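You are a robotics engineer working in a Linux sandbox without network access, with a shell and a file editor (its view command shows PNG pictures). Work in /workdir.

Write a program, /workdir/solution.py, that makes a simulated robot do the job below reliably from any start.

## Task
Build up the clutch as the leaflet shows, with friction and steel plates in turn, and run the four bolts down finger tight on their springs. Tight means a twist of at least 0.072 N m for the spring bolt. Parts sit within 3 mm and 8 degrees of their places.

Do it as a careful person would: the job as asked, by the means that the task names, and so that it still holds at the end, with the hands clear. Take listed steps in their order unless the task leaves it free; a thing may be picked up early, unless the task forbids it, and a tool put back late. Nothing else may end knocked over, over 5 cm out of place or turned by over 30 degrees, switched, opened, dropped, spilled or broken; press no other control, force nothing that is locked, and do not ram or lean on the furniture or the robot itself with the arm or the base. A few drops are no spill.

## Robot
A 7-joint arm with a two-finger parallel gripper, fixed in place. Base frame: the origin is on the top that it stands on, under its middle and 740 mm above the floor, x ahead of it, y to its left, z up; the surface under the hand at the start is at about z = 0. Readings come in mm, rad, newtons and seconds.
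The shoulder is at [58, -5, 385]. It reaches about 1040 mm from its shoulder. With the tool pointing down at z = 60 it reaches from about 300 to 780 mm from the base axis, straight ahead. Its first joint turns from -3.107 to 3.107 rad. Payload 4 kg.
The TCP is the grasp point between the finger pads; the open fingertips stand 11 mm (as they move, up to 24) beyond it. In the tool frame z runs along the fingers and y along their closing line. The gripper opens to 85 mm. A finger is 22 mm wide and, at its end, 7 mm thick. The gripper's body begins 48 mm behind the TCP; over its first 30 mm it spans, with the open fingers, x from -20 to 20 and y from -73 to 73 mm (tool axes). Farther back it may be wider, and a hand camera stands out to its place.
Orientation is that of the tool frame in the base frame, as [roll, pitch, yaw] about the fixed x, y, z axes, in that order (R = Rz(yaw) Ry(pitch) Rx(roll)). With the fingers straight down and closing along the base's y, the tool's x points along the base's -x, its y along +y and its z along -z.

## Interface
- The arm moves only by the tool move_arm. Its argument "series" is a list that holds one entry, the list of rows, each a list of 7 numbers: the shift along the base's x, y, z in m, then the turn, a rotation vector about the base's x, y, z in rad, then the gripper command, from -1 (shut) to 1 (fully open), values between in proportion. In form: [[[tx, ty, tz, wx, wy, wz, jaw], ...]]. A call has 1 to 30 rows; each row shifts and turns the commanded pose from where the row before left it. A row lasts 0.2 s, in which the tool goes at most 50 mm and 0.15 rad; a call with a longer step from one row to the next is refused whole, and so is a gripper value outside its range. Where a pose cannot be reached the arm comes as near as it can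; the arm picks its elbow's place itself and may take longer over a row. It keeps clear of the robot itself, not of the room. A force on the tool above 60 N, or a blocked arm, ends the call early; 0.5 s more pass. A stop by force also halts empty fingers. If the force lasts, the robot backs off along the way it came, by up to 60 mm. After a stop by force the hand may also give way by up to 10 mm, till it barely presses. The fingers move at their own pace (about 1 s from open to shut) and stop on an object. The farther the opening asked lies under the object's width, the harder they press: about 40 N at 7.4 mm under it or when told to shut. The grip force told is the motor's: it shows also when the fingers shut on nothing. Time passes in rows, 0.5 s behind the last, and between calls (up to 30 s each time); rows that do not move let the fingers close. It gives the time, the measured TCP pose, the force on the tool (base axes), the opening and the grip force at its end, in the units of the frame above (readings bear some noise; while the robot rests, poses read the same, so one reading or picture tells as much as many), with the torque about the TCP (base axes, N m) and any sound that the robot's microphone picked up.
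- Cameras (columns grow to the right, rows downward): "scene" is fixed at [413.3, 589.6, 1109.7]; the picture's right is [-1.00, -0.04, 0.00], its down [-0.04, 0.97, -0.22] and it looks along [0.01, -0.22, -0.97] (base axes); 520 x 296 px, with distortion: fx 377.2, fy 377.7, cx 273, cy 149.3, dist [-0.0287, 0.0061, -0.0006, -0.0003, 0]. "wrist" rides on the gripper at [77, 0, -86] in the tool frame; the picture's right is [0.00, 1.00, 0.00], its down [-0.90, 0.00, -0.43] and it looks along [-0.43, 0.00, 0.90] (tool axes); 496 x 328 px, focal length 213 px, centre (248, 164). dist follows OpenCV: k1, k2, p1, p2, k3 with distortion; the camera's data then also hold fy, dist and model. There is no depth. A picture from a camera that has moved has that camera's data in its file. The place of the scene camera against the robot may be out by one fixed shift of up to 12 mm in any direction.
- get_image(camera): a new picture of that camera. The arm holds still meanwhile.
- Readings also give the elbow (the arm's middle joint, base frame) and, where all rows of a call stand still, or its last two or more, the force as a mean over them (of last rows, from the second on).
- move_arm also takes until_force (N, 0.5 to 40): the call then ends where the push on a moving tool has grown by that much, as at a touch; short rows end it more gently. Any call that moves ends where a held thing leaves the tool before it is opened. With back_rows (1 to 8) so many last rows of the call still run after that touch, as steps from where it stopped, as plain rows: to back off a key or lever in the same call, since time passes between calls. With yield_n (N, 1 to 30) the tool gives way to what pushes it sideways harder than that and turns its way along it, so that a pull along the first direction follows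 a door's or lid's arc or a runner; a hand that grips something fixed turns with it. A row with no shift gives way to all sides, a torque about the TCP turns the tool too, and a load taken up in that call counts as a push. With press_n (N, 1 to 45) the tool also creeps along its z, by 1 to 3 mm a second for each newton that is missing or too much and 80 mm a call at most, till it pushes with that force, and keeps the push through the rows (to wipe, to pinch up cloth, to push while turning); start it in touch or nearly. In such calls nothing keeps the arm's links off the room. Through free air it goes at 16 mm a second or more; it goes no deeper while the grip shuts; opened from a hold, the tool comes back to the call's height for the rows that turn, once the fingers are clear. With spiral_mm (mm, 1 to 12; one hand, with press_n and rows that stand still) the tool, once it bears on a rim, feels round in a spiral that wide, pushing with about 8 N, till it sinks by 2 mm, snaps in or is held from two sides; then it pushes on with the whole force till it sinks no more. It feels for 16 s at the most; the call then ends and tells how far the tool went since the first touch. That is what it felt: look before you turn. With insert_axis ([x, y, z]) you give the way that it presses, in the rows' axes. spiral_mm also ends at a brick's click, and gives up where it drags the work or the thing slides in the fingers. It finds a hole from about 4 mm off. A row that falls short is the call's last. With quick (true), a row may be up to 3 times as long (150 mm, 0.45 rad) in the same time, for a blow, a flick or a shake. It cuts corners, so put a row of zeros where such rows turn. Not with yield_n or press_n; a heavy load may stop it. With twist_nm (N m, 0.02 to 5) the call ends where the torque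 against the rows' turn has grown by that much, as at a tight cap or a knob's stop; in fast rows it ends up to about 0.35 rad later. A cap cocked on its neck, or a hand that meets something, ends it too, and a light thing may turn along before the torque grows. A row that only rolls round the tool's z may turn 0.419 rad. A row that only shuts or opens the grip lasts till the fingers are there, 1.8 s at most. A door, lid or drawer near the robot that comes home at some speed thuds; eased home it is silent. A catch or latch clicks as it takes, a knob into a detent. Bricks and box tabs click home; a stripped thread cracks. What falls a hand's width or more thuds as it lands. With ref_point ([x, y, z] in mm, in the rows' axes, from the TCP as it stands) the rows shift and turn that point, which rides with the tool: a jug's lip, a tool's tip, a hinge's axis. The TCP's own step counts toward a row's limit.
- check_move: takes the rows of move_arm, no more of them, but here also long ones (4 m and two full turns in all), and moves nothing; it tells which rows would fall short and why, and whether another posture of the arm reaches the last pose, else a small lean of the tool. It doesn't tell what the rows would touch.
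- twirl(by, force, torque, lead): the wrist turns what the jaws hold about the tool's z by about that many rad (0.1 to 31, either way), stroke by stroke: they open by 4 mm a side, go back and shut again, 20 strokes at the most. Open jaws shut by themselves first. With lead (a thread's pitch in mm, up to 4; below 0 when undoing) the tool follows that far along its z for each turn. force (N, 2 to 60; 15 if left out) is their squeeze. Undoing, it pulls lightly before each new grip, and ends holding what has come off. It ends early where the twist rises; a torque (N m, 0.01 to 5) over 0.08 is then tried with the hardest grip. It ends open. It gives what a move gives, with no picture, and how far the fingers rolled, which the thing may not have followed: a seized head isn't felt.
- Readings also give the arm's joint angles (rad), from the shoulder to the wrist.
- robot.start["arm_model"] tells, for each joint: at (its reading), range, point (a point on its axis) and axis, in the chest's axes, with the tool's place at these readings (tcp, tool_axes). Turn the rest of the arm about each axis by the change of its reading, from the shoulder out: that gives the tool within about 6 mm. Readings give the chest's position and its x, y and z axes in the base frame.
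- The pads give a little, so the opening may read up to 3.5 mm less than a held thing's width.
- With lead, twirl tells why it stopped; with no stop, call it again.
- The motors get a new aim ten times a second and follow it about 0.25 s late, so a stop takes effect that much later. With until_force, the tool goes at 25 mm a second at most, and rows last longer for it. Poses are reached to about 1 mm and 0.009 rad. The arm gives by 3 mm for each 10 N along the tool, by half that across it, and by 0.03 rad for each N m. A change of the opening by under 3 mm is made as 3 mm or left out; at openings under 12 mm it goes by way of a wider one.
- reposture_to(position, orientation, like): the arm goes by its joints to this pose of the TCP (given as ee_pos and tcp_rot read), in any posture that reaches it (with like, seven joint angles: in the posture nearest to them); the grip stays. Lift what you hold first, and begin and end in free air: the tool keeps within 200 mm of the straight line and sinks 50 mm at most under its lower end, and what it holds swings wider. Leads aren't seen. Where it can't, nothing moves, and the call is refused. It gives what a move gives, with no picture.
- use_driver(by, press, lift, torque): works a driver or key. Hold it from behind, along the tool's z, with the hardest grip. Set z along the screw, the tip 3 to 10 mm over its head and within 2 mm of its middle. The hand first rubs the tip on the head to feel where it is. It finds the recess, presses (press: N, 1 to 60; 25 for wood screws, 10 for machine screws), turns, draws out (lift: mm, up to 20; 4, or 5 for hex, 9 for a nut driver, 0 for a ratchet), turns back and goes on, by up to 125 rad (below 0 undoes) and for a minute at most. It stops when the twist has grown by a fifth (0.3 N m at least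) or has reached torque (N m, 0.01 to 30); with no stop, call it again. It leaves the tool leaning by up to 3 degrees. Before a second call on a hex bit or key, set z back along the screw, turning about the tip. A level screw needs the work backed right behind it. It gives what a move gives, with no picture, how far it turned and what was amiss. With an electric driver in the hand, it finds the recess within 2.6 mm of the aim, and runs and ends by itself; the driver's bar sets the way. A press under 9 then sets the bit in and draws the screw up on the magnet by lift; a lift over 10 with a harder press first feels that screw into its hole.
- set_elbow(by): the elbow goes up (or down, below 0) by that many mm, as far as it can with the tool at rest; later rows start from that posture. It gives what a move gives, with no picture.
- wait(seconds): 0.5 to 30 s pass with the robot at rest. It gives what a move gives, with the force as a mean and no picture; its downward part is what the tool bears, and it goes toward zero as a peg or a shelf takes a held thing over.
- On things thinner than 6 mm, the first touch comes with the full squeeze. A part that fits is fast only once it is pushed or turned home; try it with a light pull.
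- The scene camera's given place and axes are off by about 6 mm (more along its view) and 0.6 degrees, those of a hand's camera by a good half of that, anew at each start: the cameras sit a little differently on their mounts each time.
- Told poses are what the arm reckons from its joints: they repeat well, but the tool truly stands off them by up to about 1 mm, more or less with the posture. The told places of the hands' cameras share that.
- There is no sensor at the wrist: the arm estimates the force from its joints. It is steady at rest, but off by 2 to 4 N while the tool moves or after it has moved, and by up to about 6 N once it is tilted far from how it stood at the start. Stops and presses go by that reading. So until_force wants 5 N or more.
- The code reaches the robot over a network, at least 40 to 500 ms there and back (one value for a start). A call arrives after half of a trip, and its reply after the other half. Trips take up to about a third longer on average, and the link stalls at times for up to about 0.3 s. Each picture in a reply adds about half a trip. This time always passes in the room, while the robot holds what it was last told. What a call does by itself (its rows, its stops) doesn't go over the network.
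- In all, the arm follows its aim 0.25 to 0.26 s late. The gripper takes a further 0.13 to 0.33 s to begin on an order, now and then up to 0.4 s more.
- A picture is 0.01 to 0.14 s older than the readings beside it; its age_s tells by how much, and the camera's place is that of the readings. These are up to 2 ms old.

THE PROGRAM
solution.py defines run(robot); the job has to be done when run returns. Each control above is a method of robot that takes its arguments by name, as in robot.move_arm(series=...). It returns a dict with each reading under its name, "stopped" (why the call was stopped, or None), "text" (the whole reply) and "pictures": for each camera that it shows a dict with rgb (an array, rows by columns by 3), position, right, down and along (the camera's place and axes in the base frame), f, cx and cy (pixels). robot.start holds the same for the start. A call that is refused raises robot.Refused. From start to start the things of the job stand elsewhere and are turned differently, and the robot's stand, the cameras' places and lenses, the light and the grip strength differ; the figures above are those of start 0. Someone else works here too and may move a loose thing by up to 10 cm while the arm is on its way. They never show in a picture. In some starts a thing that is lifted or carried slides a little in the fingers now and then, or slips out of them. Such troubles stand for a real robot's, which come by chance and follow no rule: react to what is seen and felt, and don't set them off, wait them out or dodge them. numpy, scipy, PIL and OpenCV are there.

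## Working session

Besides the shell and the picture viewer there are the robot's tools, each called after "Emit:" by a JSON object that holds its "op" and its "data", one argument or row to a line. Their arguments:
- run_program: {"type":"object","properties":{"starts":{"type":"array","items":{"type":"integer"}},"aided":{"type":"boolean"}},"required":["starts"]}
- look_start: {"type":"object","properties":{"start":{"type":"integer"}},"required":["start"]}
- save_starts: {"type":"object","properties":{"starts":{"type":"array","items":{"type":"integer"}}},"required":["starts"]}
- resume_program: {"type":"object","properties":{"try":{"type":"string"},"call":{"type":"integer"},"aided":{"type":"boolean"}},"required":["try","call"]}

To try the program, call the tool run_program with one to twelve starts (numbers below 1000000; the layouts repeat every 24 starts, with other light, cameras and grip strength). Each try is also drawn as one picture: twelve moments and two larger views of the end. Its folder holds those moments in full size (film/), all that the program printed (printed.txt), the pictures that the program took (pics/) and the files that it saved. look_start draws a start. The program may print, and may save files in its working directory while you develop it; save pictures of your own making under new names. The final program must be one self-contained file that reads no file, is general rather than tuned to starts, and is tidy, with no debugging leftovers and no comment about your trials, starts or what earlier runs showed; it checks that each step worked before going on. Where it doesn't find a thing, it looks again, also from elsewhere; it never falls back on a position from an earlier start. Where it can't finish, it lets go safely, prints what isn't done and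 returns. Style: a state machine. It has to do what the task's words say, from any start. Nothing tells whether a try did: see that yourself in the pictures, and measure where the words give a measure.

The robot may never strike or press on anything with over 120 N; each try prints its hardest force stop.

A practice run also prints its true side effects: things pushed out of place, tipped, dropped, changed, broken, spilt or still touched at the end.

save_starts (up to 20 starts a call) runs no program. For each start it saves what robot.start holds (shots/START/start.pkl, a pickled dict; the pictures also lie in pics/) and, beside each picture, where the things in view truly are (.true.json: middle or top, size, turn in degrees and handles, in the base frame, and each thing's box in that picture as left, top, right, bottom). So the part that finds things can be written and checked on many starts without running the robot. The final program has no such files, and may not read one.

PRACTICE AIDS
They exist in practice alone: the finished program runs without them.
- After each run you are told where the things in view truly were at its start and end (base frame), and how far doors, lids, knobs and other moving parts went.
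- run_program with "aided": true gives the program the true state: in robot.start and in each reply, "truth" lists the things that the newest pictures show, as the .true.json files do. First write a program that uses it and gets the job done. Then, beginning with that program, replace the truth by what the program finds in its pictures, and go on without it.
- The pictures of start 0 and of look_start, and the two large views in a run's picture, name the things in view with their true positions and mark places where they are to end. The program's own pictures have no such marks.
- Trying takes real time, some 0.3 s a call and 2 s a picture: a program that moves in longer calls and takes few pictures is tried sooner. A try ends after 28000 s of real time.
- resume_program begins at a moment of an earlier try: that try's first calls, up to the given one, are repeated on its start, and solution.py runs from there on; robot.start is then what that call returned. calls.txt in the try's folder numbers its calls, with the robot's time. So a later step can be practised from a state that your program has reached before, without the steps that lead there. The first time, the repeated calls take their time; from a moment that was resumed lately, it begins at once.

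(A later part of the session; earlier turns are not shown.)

```bash
cd /workdir && grep -v '^\s*$' runs/015_start0/printed.txt | cut -c1-170 | sed -n 1,260p
```

```text
/workdir/runs/015_start0 ['geo.py', 't7.py', 't1.py']
#28/12 70s learn [('fri', [388, -42, 14]), ('fri', [232, -40, 13]), ('fri', [390, 114, 14]), ('fri', [234, 117, 13]), ('ste', [-217, 44, 12]), ('ste', [-197, 200, 13]), (
#33/14 90s ===== 0 pressure plate [-371.5 176.8 20.7] tilt 10 2
      T clutch pressure plate [-371.4 176.1 21.0] yaw 125 tilt 9
#33/14 90s plan mat 0.00 w 33.20 43.20 lean 7.42 [-0.0 0.0 18.0] t 0.52
#36/15 95s hover pressure plate 0.81 [-0.6 -0.3 -0.4 | -0.4 0.0 -0.3]
#39/15 100s grip 32.80 33.20 [-0.5 -0.4 0.1 | 0.1 -0.0 0.2]
#42/16 102s hold pressure plate 0.71 [0.5 -0.4 0.6 | 0.0 1.7 -0.2]
#45/17 107s hold pressure plate 0.80 [-0.5 0.3 -0.9 | -0.4 -2.0 0.0]
#48/17 111s down False 0.00 [0.1 -0.2 0.2 | -0.0 -0.2 -0.2] [0.3 -0.1 -0.8]
      T clutch pressure plate [-88.8 330.1 9.0] yaw 150 tilt 0
#56/20 120s ===== 0 pressure plate [-88.5 330.1 7.8] tilt 1 2
      T clutch pressure plate [-88.8 330.1 9.0] yaw 150 tilt 0
#56/20 120s plan mat 0.00 w 33.20 43.20 lean 0.61 [0.0 0.0 18.0] t 0.26
#59/21 125s hover pressure plate 0.96 [0.1 0.1 0.2 | 0.3 0.0 0.0]
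#63/21 130s grip 32.80 33.20 [-0.2 0.3 -0.1 | -0.2 -0.2 0.2]
#66/22 132s hold pressure plate 0.87 [-0.4 -0.1 -0.6 | 0.3 -0.1 0.0]
#68/23 134s hold pressure plate 0.88 [-0.1 0.1 0.3 | -0.0 0.1 -0.0]
#70/23 136s down False 0.00 [-0.0 -0.4 0.0 | 0.1 -0.1 -0.1] [1.5 -1.1 0.6]
      T clutch pressure plate [-87.8 329.1 9.0] yaw 150 tilt 0
#78/26 147s ===== 0 pressure plate [-88.2 329.7 8.1] tilt 1 2
      T clutch pressure plate [-87.8 329.1 9.0] yaw 150 tilt 0
#78/26 147s plan mat 0.00 w 33.20 43.20 lean 0.57 [0.0 0.0 18.0] t 0.30
#81/27 151s hover pressure plate 0.91 [0.2 0.1 0.4 | -0.1 -0.3 0.1]
#85/27 156s grip 32.80 33.20 [0.0 1.0 0.6 | 0.3 -0.1 -0.1]
#88/28 158s hold pressure plate 0.83 [0.0 -0.4 -0.4 | 0.1 0.2 -0.0]
#90/29 160s hold pressure plate 0.84 [0.1 0.1 0.2 | -0.1 -0.0 0.0]
#92/29 162s down False 0.00 [-0.0 -0.2 -0.6 | 0.5 0.2 -0.2] [1.2 -0.3 2.9]
      T clutch pressure plate [-88.8 330.1 9.0] yaw 150 tilt 0
#100/32 172s ===== 0 pressure plate [-88.6 330.3 8.2] tilt 0 2
      T clutch pressure plate [-88.8 330.1 9.0] yaw 150 tilt 0
#100/32 172s plan mat 0.00 w 33.20 43.20 lean 0.37 [0.0 0.0 18.0] t 0.27
#103/33 177s hover pressure plate 0.95 [-0.5 0.3 0.2 | 0.3 0.0 -0.0]
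#108/33 183s grip 32.80 33.20 [0.1 0.1 0.5 | 0.2 0.1 -0.1]
#111/34 185s hold pressure plate 0.87 [-0.1 -0.0 -0.4 | -0.0 -0.0 0.1]
#113/35 186s hold pressure plate 0.88 [-0.1 -0.1 0.1 | 0.1 0.0 0.0]
#115/35 189s down False 0.00 [-0.2 0.6 0.5 | 0.1 0.2 -0.2] [-1.3 -0.2 -0.1]
      T clutch pressure plate [-88.8 330.1 9.0] yaw 150 tilt 0
#123/38 200s ===== 0 pressure plate [-88.5 330.5 8.0] tilt 0 2
      T clutch pressure plate [-88.8 330.1 9.0] yaw 150 tilt 0
#123/38 200s plan mat 0.00 w 33.20 43.20 lean 0.42 [0.0 0.0 18.0] t 0.29
#126/39 204s hover pressure plate 0.91 [-0.1 -0.1 0.9 | 0.2 -0.1 -0.1]
#129/39 208s grip 32.80 33.20 [-0.0 0.4 0.3 | 0.2 -0.2 -0.6]
#132/40 210s hold pressure plate 0.81 [0.6 -0.2 0.0 | -0.2 -0.1 -0.0]
#134/41 211s hold pressure plate 0.84 [0.1 -0.4 -0.0 | 0.1 0.2 0.0]
#136/41 214s down False 0.00 [-0.3 0.3 -0.6 | -0.1 0.1 0.0] [1.6 0.0 1.8]
      T clutch pressure plate [-88.8 329.1 9.0] yaw 150 tilt 0
#144/44 224s ===== 0 pressure plate [-88.6 329.6 8.3] tilt 0 2
      T clutch pressure plate [-88.8 329.1 9.0] yaw 150 tilt 0
#144/44 224s plan mat 0.00 w 33.20 43.20 lean 0.42 [0.0 0.0 18.0] t 0.25
#147/45 228s hover pressure plate 0.95 [-0.5 0.4 0.1 | 0.2 0.0 -0.1]
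#151/45 234s grip 32.80 33.20 [0.7 -0.5 -0.1 | -0.2 0.1 0.1]
#154/46 236s hold pressure plate 0.90 [0.0 -0.1 0.0 | 0.1 -0.1 0.1]
#156/47 237s hold pressure plate 0.88 [0.3 -0.1 0.1 | -0.0 0.1 -0.0]
#158/47 240s down False 0.00 [-0.1 0.3 0.2 | -0.0 -0.1 -0.2] [2.4 -0.5 -0.6]
      T clutch pressure plate [-88.8 330.1 9.0] yaw 150 tilt 0
#166/50 250s ===== 0 pressure plate [-88.5 330.7 8.0] tilt 0 2
      T clutch pressure plate [-88.8 330.1 9.0] yaw 150 tilt 0
#166/50 250s plan mat 0.00 w 33.20 43.20 lean 0.49 [0.0 0.0 18.0] t 0.22
#169/51 254s hover pressure plate 0.89 [-0.4 -0.4 0.8 | 0.0 -0.3 -0.1]
#173/51 259s grip 32.80 33.20 [-0.8 0.1 0.6 | 0.0 -0.0 0.1]
#176/52 261s hold pressure plate 0.84 [1.5 -0.6 -1.1 | -0.1 0.2 -0.0]
#178/53 262s hold pressure plate 0.81 [-1.0 0.1 0.8 | -0.0 -0.2 -0.0]
#181/53 266s down False 0.00 [-0.5 0.2 -0.4 | 0.1 -0.2 -0.2] [0.7 -1.8 -0.2]
      T clutch pressure plate [-88.8 330.1 9.0] yaw 150 tilt 0
#189/56 276s ===== 0 pressure plate [-88.8 330.3 8.3] tilt 1 2
      T clutch pressure plate [-88.8 330.1 9.0] yaw 150 tilt 0
#189/56 276s plan mat 0.00 w 33.20 43.20 lean 0.63 [0.0 0.0 18.0] t 0.29
#192/57 280s hover pressure plate 0.95 [-0.2 0.2 0.2 | 0.4 0.0 0.1]
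#196/57 286s grip 32.80 33.20 [-0.1 -0.0 0.5 | -0.0 0.1 -0.2]
#199/58 288s hold pressure plate 0.89 [-0.0 -0.3 0.2 | 0.0 0.0 0.0]
#201/59 289s hold pressure plate 0.88 [-0.4 0.1 -0.1 | 0.1 0.0 0.0]
#203/59 292s down False 0.00 [-0.3 0.4 0.7 | 0.1 -0.2 0.2] [0.6 -0.9 2.9]
      T clutch pressure plate [-88.8 330.1 9.0] yaw 150 tilt 0
#211/62 302s ===== 0 pressure plate [-88.6 329.9 8.3] tilt 0 2
      T clutch pressure plate [-88.8 330.1 9.0] yaw 150 tilt 0
#211/62 302s plan mat 0.00 w 33.20 43.20 lean 0.43 [0.0 0.0 18.0] t 0.29
#214/63 306s hover pressure plate 0.90 [-0.2 -0.2 0.2 | 0.1 -0.2 -0.0]
#217/63 310s grip 32.80 33.20 [0.2 0.3 -0.7 | -0.0 -0.1 -0.0]
#220/64 312s hold pressure plate 0.84 [0.0 -0.4 -0.3 | -0.1 0.0 -0.0]
#222/65 314s hold pressure plate 0.83 [-0.3 0.7 0.2 | 0.0 0.1 0.0]
#226/65 318s down False 0.00 [-0.6 0.5 -0.2 | 0.2 -0.1 -0.0] [1.1 -0.1 -0.9]
      T clutch pressure plate [-89.8 331.1 9.0] yaw 150 tilt 0
#234/68 328s ===== 0 pressure plate [-89.3 331.5 7.8] tilt 1 2
      T clutch pressure plate [-89.8 331.1 9.0] yaw 150 tilt 0
#234/68 328s plan mat 0.00 w 33.20 43.20 lean 0.73 [0.0 0.0 18.0] t 0.32
#237/69 333s hover pressure plate 0.93 [-0.4 0.7 0.6 | 0.3 -0.1 0.0]
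#241/69 338s grip 32.80 33.20 [0.2 -0.4 0.4 | -0.2 0.0 -0.2]
#244/70 340s hold pressure plate 0.86 [0.4 -0.2 0.1 | 0.1 0.1 0.1]
#246/71 342s hold pressure plate 0.86 [-0.1 -0.3 -0.2 | 0.1 0.1 -0.0]
#248/71 344s down False 0.00 [-0.3 0.1 -0.9 | 0.2 0.2 -0.2] [-1.0 -0.1 0.8]
      T clutch pressure plate [-87.8 330.1 9.0] yaw 150 tilt 0
#256/74 355s ===== 0 pressure plate [-88.0 330.5 8.3] tilt 0 2
      T clutch pressure plate [-87.8 330.1 9.0] yaw 150 tilt 0
#256/74 355s plan mat 0.00 w 33.20 43.20 lean 0.32 [0.0 0.0 18.0] t 0.23
#259/75 359s hover pressure plate 0.89 [0.0 -0.0 0.6 | -0.0 -0.2 0.0]
#262/75 363s grip 32.80 33.20 [0.1 0.4 0.2 | -0.0 0.1 0.0]
#265/76 365s hold pressure plate 0.82 [0.3 -0.4 0.2 | -0.2 0.1 0.1]
#267/77 366s hold pressure plate 0.82 [-0.1 0.3 -0.0 | 0.0 -0.2 -0.1]
#269/77 369s down False 0.00 [0.5 0.8 -0.4 | 0.2 -0.0 -0.1] [1.2 -2.1 -1.1]
      T clutch pressure plate [-88.8 331.1 9.0] yaw 150 tilt 0
#277/80 379s ===== 0 pressure plate [-88.4 331.3 8.0] tilt 1 2
      T clutch pressure plate [-88.8 331.1 9.0] yaw 150 tilt 0
#277/80 379s plan mat 0.00 w 33.20 43.20 lean 0.55 [0.0 0.0 18.0] t 0.22
#280/81 384s hover pressure plate 0.95 [-0.2 -0.0 0.2 | 0.3 -0.0 -0.0]
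#284/81 389s grip 32.80 33.20 [0.0 -0.0 -0.2 | 0.1 0.2 0.2]
#287/82 391s hold pressure plate 0.91 [-0.4 -0.1 -0.2 | 0.1 -0.1 0.0]
#289/83 392s hold pressure plate 0.90 [0.2 -0.5 -0.5 | 0.1 0.1 -0.1]
#292/83 396s down False 0.00 [0.6 -0.1 1.0 | 0.2 -0.2 -0.0] [0.5 0.1 2.0]
      T clutch pressure plate [-87.8 330.1 9.0] yaw 150 tilt 0
#300/86 407s ===== 0 pressure plate [-87.8 330.2 8.4] tilt 0 2
      T clutch pressure plate [-87.8 330.1 9.0] yaw 150 tilt 0
#300/86 407s plan mat 0.00 w 33.20 43.20 lean 0.41 [0.0 0.0 18.0] t 0.25
#303/87 410s hover pressure plate 0.92 [-0.1 -0.5 0.1 | -0.0 -0.0 0.0]
#306/87 415s grip 32.80 33.20 [0.0 -0.7 0.1 | 0.1 -0.1 0.2]
#309/88 417s hold pressure plate 0.85 [-0.1 -0.0 -0.3 | -0.3 0.1 0.1]
#311/89 418s hold pressure plate 0.84 [0.3 0.1 -0.2 | -0.1 0.1 0.0]
#313/89 421s down False 0.00 [0.3 -0.2 -0.1 | 0.2 -0.1 -0.2] [0.0 -0.7 -0.3]
      T clutch pressure plate [-88.8 330.1 9.0] yaw 150 tilt 0
#321/92 431s ===== 0 pressure plate [-88.7 330.4 8.2] tilt 1 2
      T clutch pressure plate [-88.8 330.1 9.0] yaw 150 tilt 0
#321/92 431s plan mat 0.00 w 33.20 43.20 lean 0.55 [0.0 0.0 18.0] t 0.26
#324/93 436s hover pressure plate 0.95 [-0.1 0.1 0.1 | 0.4 0.1 0.1]
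#327/93 440s grip 32.80 33.20 [0.0 0.1 -0.2 | 0.0 0.0 -0.0]
#330/94 442s hold pressure plate 0.86 [0.3 -0.2 -0.2 | 0.2 -0.0 0.2]
#332/95 444s hold pressure plate 0.87 [-0.5 -0.4 -0.0 | 0.0 0.0 -0.0]
#334/95 446s down False 0.00 [0.3 1.1 0.8 | 0.1 -0.2 -0.2] [-0.4 -1.2 1.6]
      T clutch pressure plate [-88.8 330.1 9.0] yaw 146 tilt 0
#342/98 457s ===== 0 pressure plate [-88.3 330.9 8.4] tilt 0 2
      T clutch pressure plate [-88.8 330.1 9.0] yaw 146 tilt 0
#342/98 457s plan mat 0.00 w 33.20 43.20 lean 0.33 [0.0 0.0 18.0] t 0.28
#345/99 460s hover pressure plate 0.90 [-0.5 -0.1 0.5 | 0.0 0.0 0.0]
#349/99 466s grip 32.80 33.20 [-0.4 0.3 0.5 | -0.1 0.1 -0.6]
#352/100 468s hold pressure plate 0.82 [0.2 -0.2 -0.2 | -0.2 0.0 -0.2]
#354/101 470s hold pressure plate 0.83 [-0.0 -0.2 0.0 | -0.0 -0.0 0.1]
#356/101 472s down False 0.00 [-0.2 -0.1 -0.4 | 0.1 -0.0 -0.1] [-0.3 0.3 1.4]
      T clutch pressure plate [-88.8 330.1 9.0] yaw 150 tilt 0
#364/104 482s ===== 0 pressure plate [-88.4 330.0 7.9] tilt 1 2
      T clutch pressure plate [-88.8 330.1 9.0] yaw 150 tilt 0
#364/104 482s plan mat 0.00 w 33.20 43.20 lean 0.62 [0.0 0.0 18.0] t 0.25
#367/105 487s hover pressure plate 0.95 [-0.5 0.1 0.1 | 0.4 -0.1 0.0]
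#370/105 492s grip 32.80 33.20 [0.4 0.4 -0.3 | -0.3 0.0 -0.0]
#373/106 494s hold pressure plate 0.89 [-0.3 -0.1 -0.5 | 0.1 -0.2 0.1]
#375/107 495s hold pressure plate 0.89 [0.2 -0.2 0.2 | -0.1 0.0 0.1]
#377/107 498s down False 0.00 [0.8 0.0 0.3 | -0.1 0.1 0.1] [-0.8 0.5 -0.8]
      T clutch pressure plate [-87.8 330.1 9.0] yaw 151 tilt 0
#385/110 509s ===== 0 pressure plate [-87.9 330.2 8.2] tilt 1 2
      T clutch pressure plate [-87.8 330.1 9.0] yaw 151 tilt 0
#385/110 509s plan mat 0.00 w 33.20 43.20 lean 0.55 [0.0 0.0 18.0] t 0.25
#388/111 512s hover pressure plate 0.89 [-0.3 -0.4 0.2 | -0.0 -0.1 -0.2]
#391/111 516s grip 32.80 33.20 [0.4 0.8 0.7 | 0.2 0.2 0.2]
#394/112 519s hold pressure plate 0.81 [0.1 -0.2 -0.3 | -0.2 0.2 -0.1]
#396/113 520s hold pressure plate 0.83 [0.0 0.3 -0.2 | -0.0 0.1 0.0]
#399/113 524s down False 0.00 [0.1 -0.1 -0.5 | 0.2 -0.1 -0.1] [1.1 0.4 0.8]
      T clutch pressure plate [-88.8 330.1 9.0] yaw 150 tilt 0
#407/116 534s ===== 0 pressure plate [-88.5 330.9 8.1] tilt 1 2
      T clutch pressure plate [-88.8 330.1 9.0] yaw 150 tilt 0
#407/116 534s plan mat 0.00 w 33.20 43.20 lean 0.68 [0.0 0.0 18.0] t 0.26
#410/117 538s hover pressure plate 0.93 [-0.3 0.0 0.3 | 0.4 -0.1 0.1]
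#414/117 544s grip 32.80 33.20 [0.3 0.2 -0.6 | 0.1 0.1 -0.1]
#417/118 546s hold pressure plate 0.90 [-0.1 -0.3 0.5 | 0.1 0.1 0.2]
#419/119 547s hold pressure plate 0.88 [0.1 -0.2 -0.4 | 0.0 -0.0 0.0]
#422/119 551s down False 0.00 [0.0 0.1 0.6 | 0.1 -0.1 -0.1] [0.4 -1.3 1.7]
      T clutch pressure plate [-88.8 330.1 9.0] yaw 150 tilt 0
#430/122 561s ===== 0 pressure plate [-88.2 330.1 8.5] tilt 0 2
      T clutch pressure plate [-88.8 330.1 9.0] yaw 150 tilt 0
#430/122 561s plan mat 0.00 w 33.20 43.20 lean 0.40 [0.0 0.0 18.0] t 0.29
#433/123 565s hover pressure plate 0.93 [-0.2 0.1 0.3 | -0.0 -0.0 -0.1]
#437/123 570s grip 32.80 33.20 [-0.1 -0.1 0.5 | 0.1 -0.1 -0.2]
#440/124 573s hold pressure plate 0.82 [0.0 -0.1 0.1 | -0.3 0.2 -0.1]
#442/125 574s hold pressure plate 0.83 [0.0 0.0 0.1 | 0.1 0.0 -0.1]
#444/125 577s down False 0.00 [0.1 -0.1 0.3 | 0.1 -0.1 -0.2] [-0.2 -0.6 -0.1]
      T clutch pressure plate [-88.8 330.1 9.0] yaw 150 tilt 0
#452/128 586s ===== 0 pressure plate [-89.0 330.2 8.0] tilt 0 2
      T clutch pressure plate [-88.8 330.1 9.0] yaw 150 tilt 0
#452/128 586s plan mat 0.00 w 33.20 43.20 lean 0.40 [0.0 0.0 18.0] t 0.24
#455/129 591s hover pressure plate 0.92 [0.1 -0.1 0.3 | 0.3 -0.0 0.0]
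#458/129 595s grip 32.80 33.20 [0.4 -0.1 -0.4 | -0.2 0.0 -0.1]
#461/130 598s hold pressure plate 0.88 [-0.2 0.1 0.2 | -0.0 -0.1 0.1]
#463/131 599s hold pressure plate 0.91 [-0.1 -0.2 -0.0 | -0.0 0.0 -0.1]
#465/131 602s down False 0.00 [0.1 -0.4 0.4 | 0.1 -0.0 -0.2] [0.1 0.0 0.1]
      T clutch pressure plate [-87.8 329.1 9.0] yaw 149 tilt 0
#473/134 612s ===== 0 pressure plate [-87.9 329.9 8.5] tilt 0 2
      T clutch pressure plate [-87.8 329.1 9.0] yaw 149 tilt 0
#473/134 612s plan mat 0.00 w 33.20 43.20 lean 0.45 [0.0 0.0 18.0] t 0.18
#476/135 616s hover pressure plate 0.89 [-0.2 -0.5 0.4 | -0.1 -0.3 -0.1]
#480/135 621s grip 32.80 33.20 [-0.0 0.6 0.8 | -0.2 -0.0 0.2]
#483/136 623s hold pressure plate 0.81 [0.3 -0.4 0.1 | 0.0 0.2 -0.1]
#485/137 624s hold pressure plate 0.82 [0.2 -0.0 0.5 | 0.0 -0.0 -0.1]
#488/137 628s down False 0.00 [-0.1 -0.1 0.8 | -0.0 0.0 -0.0] [0.6 -1.5 1.8]
      T clutch pressure plate [-88.8 330.1 9.0] yaw 150 tilt 0
#496/140 638s ===== 0 pressure plate [-88.4 330.1 8.3] tilt 0 2
      T clutch pressure plate [-88.8 330.1 9.0] yaw 150 tilt 0
#496/140 638s plan mat 0.00 w 33.20 43.20 lean 0.30 [0.0 0.0 18.0] t 0.31
#499/141 642s hover pressure plate 0.94 [-0.8 0.0 -0.2 | 0.2 0.1 0.1]
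#504/141 649s grip 32.80 33.20 [-0.4 -0.3 -0.0 | 0.2 -0.2 -0.0]
#507/142 651s hold pressure plate 0.83 [0.0 -0.3 -0.6 | 0.0 -0.1 0.2]
#509/143 652s hold pressure plate 0.83 [0.1 0.1 0.3 | -0.0 0.1 0.1]
#512/143 656s down False 0.00 [-0.1 0.8 0.2 | 0.1 -0.2 0.0] [-1.7 -1.1 -0.6]
      T clutch pressure plate [-88.8 331.1 9.0] yaw 150 tilt 0
#520/146 667s ===== 0 pressure plate [-88.6 330.7 8.2] tilt 0 2
      T clutch pressure plate [-88.8 331.1 9.0] yaw 150 tilt 0
#520/146 667s plan mat 0.00 w 33.20 43.20 lean 0.38 [0.0 0.0 18.0] t 0.33
#523/147 670s hover pressure plate 0.91 [0.1 0.3 0.6 | 0.1 0.0 0.0]
#527/147 676s grip 32.80 33.20 [-0.0 1.0 0.2 | -0.1 0.1 0.2]
#530/148 678s hold pressure plate 0.80 [-0.1 -0.3 0.1 | -0.2 0.1 -0.0]
#532/149 679s hold pressure plate 0.79 [0.0 -0.2 -0.1 | 0.0 -0.1 -0.1]
#536/149 686s down False 0.00 [-0.1 0.4 -0.4 | -0.1 0.1 -0.2] [0.2 -0.6 -0.5]
      T clutch pressure plate [-88.8 330.1 9.0] yaw 150 tilt 0
#544/152 696s ===== 0 pressure plate [-89.0 330.5 8.3] tilt 0 2
      T clutch pressure plate [-88.8 330.1 9.0] yaw 150 tilt 0
#544/152 696s plan mat 0.00 w 33.20 43.20 lean 0.34 [0.0 0.0 18.0] t 0.25
#547/153 702s hover pressure plate 0.96 [-0.3 0.4 0.5 | 0.2 0.2 0.1]
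#551/153 707s grip 32.80 33.20 [0.2 -0.0 -0.5 | -0.2 -0.2 0.1]
#554/154 709s hold pressure plate 0.88 [-0.1 0.0 0.3 | 0.2 0.1 0.0]
#556/155 711s hold pressure plate 0.88 [0.2 -0.2 0.0 | -0.0 0.1 0.0]
#559/155 715s down False 0.00 [0.3 0.3 -0.4 | 0.0 -0.0 -0.1] [-0.6 0.7 -0.7]
      T clutch pressure plate [-87.8 330.1 9.0] yaw 150 tilt 0
#567/158 726s ===== 0 pressure plate [-87.8 330.9 8.9] tilt 0 2
      T clutch pressure plate [-87.8 330.1 9.0] yaw 150 tilt 0
#567/158 726s plan mat 0.00 w 33.20 43.20 lean 0.33 [0.0 0.0 18.0] t 0.26
#570/159 730s hover pressure plate 0.91 [-0.3 -0.4 -0.2 | 0.0 -0.1 0.0]
#575/159 736s grip 32.80 33.20 [0.1 0.0 0.6 | 0.1 0.0 0.2]
#578/160 739s hold pressure plate 0.80 [0.2 -0.2 -0.3 | 0.1 0.0 0.0]
#580/161 741s hold pressure plate 0.82 [-0.1 0.0 -0.2 | -0.0 0.0 -0.0]
#584/161 746s down False 0.00 [0.2 0.5 0.4 | 0.1 0.0 -0.2] [0.1 -1.2 -0.2]
      T clutch pressure plate [-88.8 330.1 9.0] yaw 150 tilt 0
#592/164 756s ===== 0 pressure plate [-88.4 330.3 7.9] tilt 0 2
      T clutch pressure plate [-88.8 330.1 9.0] yaw 150 tilt 0
#592/164 756s plan mat 0.00 w 33.20 43.20 lean 0.45 [0.0 0.0 18.0] t 0.30
#595/165 760s hover pressure plate 0.94 [-0.4 0.1 0.5 | 0.2 0.1 0.0]
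#600/165 767s grip 32.80 33.20 [0.2 -0.1 0.9 | -0.1 -0.1 -0.1]
#603/166 769s hold pressure plate 0.85 [0.1 -0.2 0.1 | 0.2 -0.0 0.1]
#605/167 770s hold pressure plate 0.83 [0.2 0.1 0.1 | -0.0 -0.0 -0.0]
#607/167 774s down False 0.00 [0.1 -0.4 0.1 | 0.1 -0.1 0.3] [-0.1 -0.5 1.5]
      T clutch pressure plate [-88.8 330.1 9.0] yaw 150 tilt 0
#615/170 784s ===== 0 pressure plate [-88.3 329.9 7.8] tilt 1 2
      T clutch pressure plate [-88.8 330.1 9.0] yaw 150 tilt 0
#615/170 784s plan mat 0.00 w 33.20 43.20 lean 0.50 [0.0 0.0 18.0] t 0.26
#618/171 788s hover pressure plate 0.92 [-0.0 -0.2 0.9 | 0.2 -0.2 0.0]
#621/171 792s grip 32.80 33.20 [-0.0 0.2 0.8 | -0.1 0.2 0.1]
#624/172 794s hold pressure plate 0.85 [0.3 -0.2 -0.3 | -0.3 -0.1 0.1]
#626/173 796s hold pressure plate 0.84 [-0.3 -0.1 0.2 | -0.1 0.0 -0.1]
#629/173 800s down False 0.00 [0.7 0.1 0.6 | 0.1 -0.0 -0.2] [1.0 -1.6 1.7]
      T clutch pressure plate [-87.8 331.1 9.0] yaw 150 tilt 0
#637/176 811s ===== 0 pressure plate [-87.4 331.0 8.3] tilt 1 2
      T clutch pressure plate [-87.8 331.1 9.0] yaw 150 tilt 0
#637/176 811s plan mat 0.00 w 33.20 43.20 lean 0.52 [0.0 0.0 18.0] t 0.26
#640/177 816s hover pressure plate 0.93 [-0.5 0.0 -0.1 | 0.2 0.1 0.2]
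#644/177 821s grip 32.80 33.20 [-0.6 -0.3 -0.1 | -0.1 -0.0 -0.2]
#647/178 823s hold pressure plate 0.87 [-0.3 -0.1 -0.3 | 0.1 0.1 0.2]
#649/179 824s hold pressure plate 0.88 [0.3 -0.1 -0.3 | 0.1 -0.0 0.1]
#652/179 828s down False 0.00 [-0.7 -0.4 0.3 | -0.0 -0.1 -0.2] [-0.8 -1.1 1.1]
      T clutch pressure plate [-88.8 330.1 9.0] yaw 150 tilt 0
#660/182 839s ===== 0 pressure plate [-88.9 329.9 7.9] tilt 0 2
      T clutch pressure plate [-88.8 330.1 9.0] yaw 150 tilt 0
#660/182 839s plan mat 0.00 w 33.20 43.20 lean 0.42 [0.0 0.0 18.0] t 0.26
#663/183 843s hover pressure plate 0.89 [0.2 0.2 0.7 | -0.0 -0.1 -0.2]
#666/183 847s grip 32.80 33.20 [0.2 -0.0 0.9 | 0.0 -0.2 0.2]
#669/184 850s hold pressure plate 0.82 [-0.1 0.1 -0.4 | -0.3 0.1 -0.2]
```

```bash
cd /workdir && grep -v '^\s*$' runs/015_start0/printed.txt | awk '/===== 14 /{f=1} f' | cut -c1-200 | grep -v "drift\| T " | head -70
```

```text
#1655/453 2114s ===== 14 bolt [35.5 -89.3 10.1] tilt 110 2
#1655/453 2114s plan mat 110.00 w 24.04 34.04 lean 0.00 [-0.0 -0.0 16.9] t 4.17
#1658/454 2126s hover bolt 0.87 [-0.0 -0.2 0.0 | 0.0 -0.0 0.6]
#1661/454 2130s grip 18.50 24.04 [-0.3 0.0 0.0 | 0.2 0.2 0.6]
#1664/455 2132s hold bolt 0.73 [5.0 -1.1 -1.0 | 0.0 -0.1 -0.0]
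#1668/456 2138s hold bolt 0.79 [5.1 -1.2 -0.2 | 0.0 -4.8 -0.0]
#1670/456 2141s down False 0.00 [-0.0 -0.0 -0.1 | 0.0 -0.2 -0.1] [-0.7 -0.9 1.6]
#1678/459 2152s ===== 14 bolt [-82.3 280.4 10.1] tilt 110 2
#1678/459 2152s plan mat 61.00 w 19.00 29.00 lean 5.00 [0.0 0.0 17.0] t 0.30
#1682/460 2160s hover bolt 0.92 [-0.2 -0.1 0.0 | 0.0 0.0 0.3]
#1685/460 2164s grip 18.80 19.00 [-0.5 0.4 0.2 | -0.1 0.1 -0.1]
#1688/461 2166s hold bolt 0.95 [0.4 -0.2 -0.5 | -0.0 3.1 -0.0]
#1691/462 2170s hold bolt 0.95 [-0.4 0.0 0.1 | -0.0 -0.1 -0.0]
#1693/462 2173s down False 3.95 [0.4 -0.6 -0.5 | 0.0 0.1 -0.1] [0.8 -1.7 2.7]
#1701/465 2184s ===== 14 bolt [-236.6 309.9 7.8] tilt 61 2
#1701/465 2184s plan block 0.00 w 19.00 29.00 lean 15.00 [4.0 0.0 20.0] t 3.24
#1704/466 2197s hover bolt 0.88 [0.3 -0.3 0.0 | -0.0 -0.0 0.8]
#1709/466 2203s grip 18.50 19.00 [1.2 0.6 -0.6 | -0.1 -0.0 -0.1]
#1712/467 2205s hold bolt 0.89 [-0.3 -0.3 0.3 | -0.0 -0.2 0.0]
Trouble: the bolt cannot be put on the block as it is held
#1714/468 2206s hold bolt 0.89 [-0.0 0.2 0.0 | -0.0 -0.1 0.0]
#1716/468 2209s down False 0.00 [0.3 0.1 -0.2 | -0.1 -0.1 0.1] [-1.0 -2.0 1.3]
#1724/470 2231s ===== 14 bolt [192.2 312.5 10.1] tilt 110 2
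#1724/470 2231s plan mat 61.00 w 19.00 29.00 lean 15.00 [-0.0 0.0 18.5] t 0.39
#1727/471 2238s hover bolt 0.91 [-0.3 0.2 0.0 | 0.0 0.0 -0.2]
#1731/471 2243s grip 18.80 19.00 [-0.1 0.1 -0.2 | -0.2 0.2 0.2]
#1734/472 2245s hold bolt 0.93 [-0.1 0.2 -0.3 | -0.0 3.2 -0.0]
#1737/473 2250s hold bolt 0.92 [0.2 -0.4 -0.9 | 0.0 1.3 -0.0]
#1740/473 2254s down False 3.56 [-0.1 -0.6 -0.3 | -0.2 0.1 0.0] [1.3 -1.5 2.7]
#1748/476 2264s ===== 14 bolt [-90.3 281.9 7.8] tilt 61 2
#1748/476 2264s plan block 0.00 w 19.00 29.00 lean 15.00 [4.0 0.0 20.0] t 2.89
#1751/477 2276s hover bolt 0.89 [-0.5 0.4 0.0 | 0.0 -0.0 -1.5]
#1755/477 2281s grip 18.50 19.00 [0.4 -0.2 -0.0 | -0.0 -0.1 -0.1]
#1758/478 2283s hold bolt 0.87 [-0.0 0.7 0.4 | -0.0 1.3 0.0]
#1761/479 2290s hold bolt 0.74 [-1.2 -0.4 1.2 | -0.0 2.3 -0.0]
#1764/479 2294s down False 8.36 [-0.4 -0.7 -0.7 | 0.2 -0.1 -0.0] [2.0 -2.2 2.0]
#1772/482 2304s ===== 14 bolt [-94.9 122.9 17.7] tilt 0 2
#1772/482 2304s plan basket 0.00 w 11.00 21.00 lean 0.00 [0.0 0.0 21.0] t 0.27
#1775/483 2308s hover bolt 0.81 [-0.1 -0.2 0.0 | 0.0 0.0 0.0]
#1780/483 2315s grip 12.00 11.00 [-0.2 0.1 0.2 | -0.0 -0.0 0.0]
#1783/484 2317s hold bolt 0.91 [0.7 -0.2 -0.8 | 0.0 5.6 0.0]
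Trouble: the bolt cannot be put on the basket as it is held
#1785/485 2319s hold bolt 0.94 [0.4 0.0 -0.2 | -0.0 -3.2 0.0]
#1787/485 2322s down False 0.00 [-0.1 0.1 -0.5 | 0.0 -0.1 -0.1] [0.5 -1.5 2.6]
#1797/487 2340s ===== 14 bolt [-43.0 -94.4 10.1] tilt 110 2
#1797/487 2340s plan mat 110.00 w 21.69 31.69 lean 0.00 [-0.0 0.0 17.0] t 4.92
#1800/488 2352s hover bolt 0.86 [-0.1 0.3 0.0 | 0.0 0.0 -0.5]
#1805/488 2359s grip 17.60 21.69 [0.1 -0.6 -0.0 | 0.1 -0.1 -0.0]
#1808/489 2361s hold bolt 0.67 [-2.1 -0.2 -0.3 | 0.0 -7.5 0.0]
#1811/490 2366s hold bolt 0.65 [-2.7 0.3 -0.2 | -0.0 -9.5 0.0]
#1814/490 2370s down False 0.00 [-0.2 -0.2 -0.6 | 0.1 0.1 -0.2] [-0.7 -0.7 2.4]
#1822/493 2380s ===== 14 bolt [-164.5 310.4 10.1] tilt 110 2
#1822/493 2380s plan mat 61.00 w 19.00 29.00 lean 5.00 [0.0 0.0 17.0] t 0.31
#1825/494 2387s hover bolt 0.93 [0.1 -0.2 0.0 | -0.0 -0.0 1.4]
#1830/494 2393s grip 18.80 19.00 [-0.3 0.3 -0.3 | 0.1 0.0 -0.2]
#1833/495 2395s hold bolt 0.95 [-0.4 -0.6 -0.1 | -0.0 2.6 0.0]
#1835/496 2400s hold bolt 0.94 [0.4 0.4 0.0 | 0.0 0.1 -0.0]
#1838/496 2404s down False 4.07 [-0.1 -0.6 -0.4 | 0.0 -0.0 0.1] [-0.2 -2.3 2.5]
#1846/499 2415s ===== 14 bolt [-165.9 307.2 7.8] tilt 61 2
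#1846/499 2415s plan block 0.00 w 19.00 29.00 lean 15.00 [4.0 0.0 20.0] t 4.51
#1849/500 2428s hover bolt 0.89 [0.7 -0.2 0.0 | 0.0 -0.0 -0.0]
#1854/500 2434s grip 18.50 19.00 [0.4 0.1 -0.0 | -0.2 0.1 0.1]
#1857/501 2436s hold bolt 0.89 [0.1 -0.4 0.3 | -0.0 0.9 0.0]
#1860/502 2443s hold bolt 0.88 [-0.8 -0.0 -0.4 | -0.0 0.5 -0.0]
#1863/502 2447s down False 9 [0.7 0.5 0.2 | 0.0 0.0 0.2] [-0.1 -2.8 1.4]
#1871/505 2458s ===== 14 bolt [-93.7 123.0 17.7] tilt 0 2
#1871/505 2458s plan basket 0.00 w 11.00 21.00 lean 0.00 [0.0 0.0 21.0] t 0.34
#1874/506 2462s hover bolt 0.80 [-0.0 -0.2 0.0 | 0.0 0.0 0.0]
#1877/506 2466s grip 12.00 11.00 [0.0 0.0 0.1 | -0.1 0.1 0.1]
#1880/507 2468s hold bolt 0.93 [0.2 0.1 -0.6 | 0.0 3.6 0.0]
```

```bash
cd /workdir && grep -v '^\s*$' runs/015_start0/printed.txt | awk '/#1880\/507/{f=1} f' | cut -c1-520 | grep -v "drift\| T " | head -12; echo ...; grep -v '^\s*$' runs/015_start0/printed.txt | awk '/#1880\/507/{f=1} f' | grep "twirl\|on head\|down .*True\|spiral" | cut -c1-90 | head -40
```

```text
#1880/507 2468s hold bolt 0.93 [0.2 0.1 -0.6 | 0.0 3.6 0.0]
Trouble: the bolt cannot be put on the basket as it is held
#1882/508 2471s hold bolt 0.95 [-0.2 -0.1 -0.1 | 0.0 -1.9 -0.0]
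#1884/508 2474s down False 0.00 [0.1 -0.0 -0.8 | 0.2 0.1 0.0] [1.0 -0.4 2.4]
#1895/510 2489s ===== 14 bolt [11.9 -127.1 10.1] tilt 110 2
#1895/510 2489s plan mat 61.00 w 19.00 29.00 lean 0.00 [0.0 0.0 17.0] t 1.64
#1898/511 2496s hover bolt 0.92 [0.5 -0.5 0.0 | 0.0 -0.0 0.5]
#1901/511 2500s grip 18.80 19.00 [0.3 -0.5 0.2 | -0.2 0.1 -0.1]
#1904/512 2502s hold bolt 0.96 [-0.3 -0.1 -0.2 | -0.0 2.7 0.0]
#1909/513 2510s hold bolt 0.96 [1.2 -0.6 -0.1 | -0.0 -0.1 -0.0]
#1911/513 2513s down False 6.05 [0.3 -0.2 0.9 | 0.0 -0.1 -0.2] [0.6 -0.8 2.9]
#1919/516 2524s ===== 14 bolt [-19.6 294.2 7.8] tilt 61 2
...
#1975/529 2616s down True 0.00 [-0.3 0.3 10.7 | -0.1 0.1 -0.1] [0.5 -1.2 1.5]
#1976/529 2624s spiral [0.9 1.5 6.8 | -0.3 -1.1 -0.3] [1.6 -1.3 1.9] t the tool's z of: [4
#1987/532 2642s on head [0.7 0.7 -3.2 | 0.2 -0.0 0.1] [0.6 -2.6 2.0]
#1988/532 2705s twirl [0.9 0.8 -4.1 | 4.6 1.0 149.5] 28.30 time: 2705.1
#1989/532 2778s twirl [1.8 0.8 -5.2 | 4.2 -0.2 149.7] 28.30 time: 2777.5
#1990/532 2818s twirl [1.7 0.9 -5.7 | -2.2 -0.1 -123.6] 28.30 time: 2817.6
#1991/532 2830s twirl [1.8 1.0 -5.7 | -3.0 -0.3 -137.8] 28.30 time: 2829.9
#2016/539 2867s down True 0.50 [0.0 0.2 4.3 | 0.3 -0.0 0.1] [1.4 -1.0 2.3]
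#2017/539 2884s spiral [0.0 0.3 4.1 | 0.1 -0.1 0.3] [0.9 -1.9 5.2] : [0.574, 0.67, -0.019,
#2028/542 2902s on head [-0.1 0.1 -3.3 | -0.3 0.1 0.2] [0.2 0.0 0.7]
#2029/542 2965s twirl [-0.5 -0.1 -2.8 | 8.4 4.6 139.7] 28.30 time: 2964.8
#2030/542 3037s twirl [-0.4 -0.6 0.4 | 10.0 4.0 149.0] 28.00 time: 3036.9
#2031/542 3089s twirl [-0.1 -0.2 -0.6 | -10.2 -5.1 -162.8] 18.80 time: 3089.3
#2032/542 3102s twirl [0.3 0.0 -0.7 | -11.2 -5.3 -175.4] 18.80 time: 3101.5
#2101/560 3207s down True 0.50 [0.5 0.6 4.4 | 0.1 0.2 0.1] [-1.0 2.3 2.9]
#2102/560 3214s spiral [0.4 0.8 4.2 | -0.4 -0.1 -0.5] [0.0 0.0 3.1]  the tool's z of: [4.0
#2115/563 3233s on head [-0.7 0.1 -2.7 | -0.0 0.0 0.0] [0.1 -0.5 2.2]
#2116/563 3296s twirl [0.4 0.1 -3.0 | 8.6 3.8 149.9] 28.30 time: 3296.1
#2117/563 3368s twirl [1.0 0.3 -4.3 | 8.7 3.3 150.0] 28.30 time: 3367.7
#2118/563 3425s twirl [1.5 0.6 -0.8 | -2.1 -0.7 -44.0] 12.00 time: 3424.9
#2119/563 3436s twirl [1.2 0.4 -0.9 | -1.9 -0.9 -48.5] 18.80 time: 3436.1
#2188/581 3544s down True 0.50 [0.7 0.3 4.4 | 0.1 0.1 0.1] [-1.0 -0.8 3.0]
#2189/581 3561s spiral [-0.1 -0.4 4.4 | 0.6 0.6 -0.3] [-9.2 6.1 8.9]  [0.504, 0.703, -0.03
#2201/584 3579s on head [0.1 0.3 -3.6 | -0.3 0.1 -0.1] [-2.2 -2.0 2.2]
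#2202/584 3642s twirl [-0.8 -0.4 -4.4 | 5.9 2.5 149.5] 28.30 time: 3641.9
#2203/584 3715s twirl [-0.6 -0.8 -5.2 | 6.4 1.9 149.5] 28.30 time: 3714.7
#2204/584 3754s twirl [0.1 -0.5 -6.0 | -5.7 -1.9 -147.9] 28.00 time: 3754.4
#2205/584 3766s twirl [-0.3 -0.7 -6.2 | -5.9 -1.6 -150.8] 28.30 time: 3766.1
```

```bash
cd /workdir && ls runs/015_start0 | head -20; cat t16.py | head -40; python - <<'E'
import pickle,collections
L=pickle.load(open('runs/015_start0/log.pkl','rb'))
c=collections.Counter()
ex={}
for l in L:
    for t in l['truth'] or []: c[t['name']]+=1; ex[t['name']]=t
for k,v in c.items(): print(k,v,{a:b for a,b in ex[k].items() if a not in ('name','box')})
E
grep drift runs/015_start*/printed.txt | awk '{print $4}' | sort | tr '\n' ' '
```

```text
calls.txt
ck.pkl
film
film.png
log.pkl
pics
printed.txt
solution.py
exec(open('lib.py').read())
Z=[41.8,44.8,46.4,49.4,51,53.9,55.4,58.2,72.3,67.3]+[63.4]*4+[96]*4
for s in (0,16):
    L=logof('015',s); idx=[i for i,l in enumerate(L) if isinstance(l['tag'],tuple) and l['tag'][0]=='check']
    for k in range(0,len(idx),2):
        P=pics('015',s,idx[k:k+2]); n=P[0].log['tag'][2]; B=state('015',s,P[1].log['call']+(1 if n<14 else 30)); B.fitted=B.fitted[:n+1]
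        if len(B.fitted)<=n: continue
        for j,f in enumerate(B.fitted): f.pose.p[2]=Z[j]
        part=B.fitted[-1]; kind=part.kind
        hid=basket_hiders(B.basket)+[Shrunk(x,.7) for f in B.fitted[7:-1] for x in f.solids()]
        if kind is PRESSURE or n>7: hid=hid[:2]+hid[3:]
        out=[]
        for rise in (0,4,9,15,24):
            q,sh=refit(kind,P,part.pose.shifted(rise*UP),freedoms((2,2,3,.05,.05,.03)),hid,[],kind is BOLT); d=q.offset_from(part.pose)
            out.append('%.2f(%.1f %.1f %.0f)'%(sh,np.hypot(*d[:2]),d[2],np.degrees(q.tilt)))
        print(s,n,kind.name[:6],*out)
friction plate 2348 {'centre': [390.0, 230.0, 48.0], 'size': [124.0, 124.0, 3.0], 'yaw': -136.0, 'tilt': 0, 'foot_top_z': [46.0, 49.0]}
steel plate 1761 {'centre': [391.0, 230.0, 46.0], 'size': [111.0, 111.0, 2.0], 'yaw': 149.0, 'tilt': 0, 'foot_top_z': [45.0, 46.0]}
clutch pressure plate 587 {'centre': [390.0, 230.0, 67.0], 'size': [110.0, 110.0, 18.0], 'yaw': 90.0, 'tilt': 0, 'foot_top_z': [58.0, 76.0]}
release bearing 587 {'centre': [389.0, 230.0, 76.0], 'size': [26.0, 26.0, 8.0], 'yaw': 148.0, 'tilt': 0, 'foot_top_z': [72.0, 80.0]}
lifter pin 587 {'centre': [389.0, 230.0, 79.0], 'size': [15.0, 15.0, 23.0], 'yaw': -113.0, 'tilt': 0, 'foot_top_z': [67.0, 90.0]}
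clutch spring 2348 {'centre': [370.0, 249.0, 77.0], 'size': [17.0, 17.0, 27.0], 'yaw': 123.0, 'tilt': 0, 'foot_top_z': [63.0, 90.0]}
spring bolt 1174 {'centre': [410.0, 210.0, 88.0], 'size': [19.0, 19.0, 23.0], 'yaw': -64.0, 'tilt': 0, 'foot_top_z': [77.0, 100.0]}
0.71 0.74 0.74 0.76 0.77 0.79 0.79 0.79 0.81 0.81 0.82 0.83 0.83 0.84 0.86 0.86 0.86 0.86 0.87 0.87 0.87 0.87 0.88 0.88 0.89 0.90 0.90 0.91 0.91 0.93 0.93 0.93 0.94 0.95 0.95 0.96 0.97 0.97 0.97 0.98 0.99 0.99 
```

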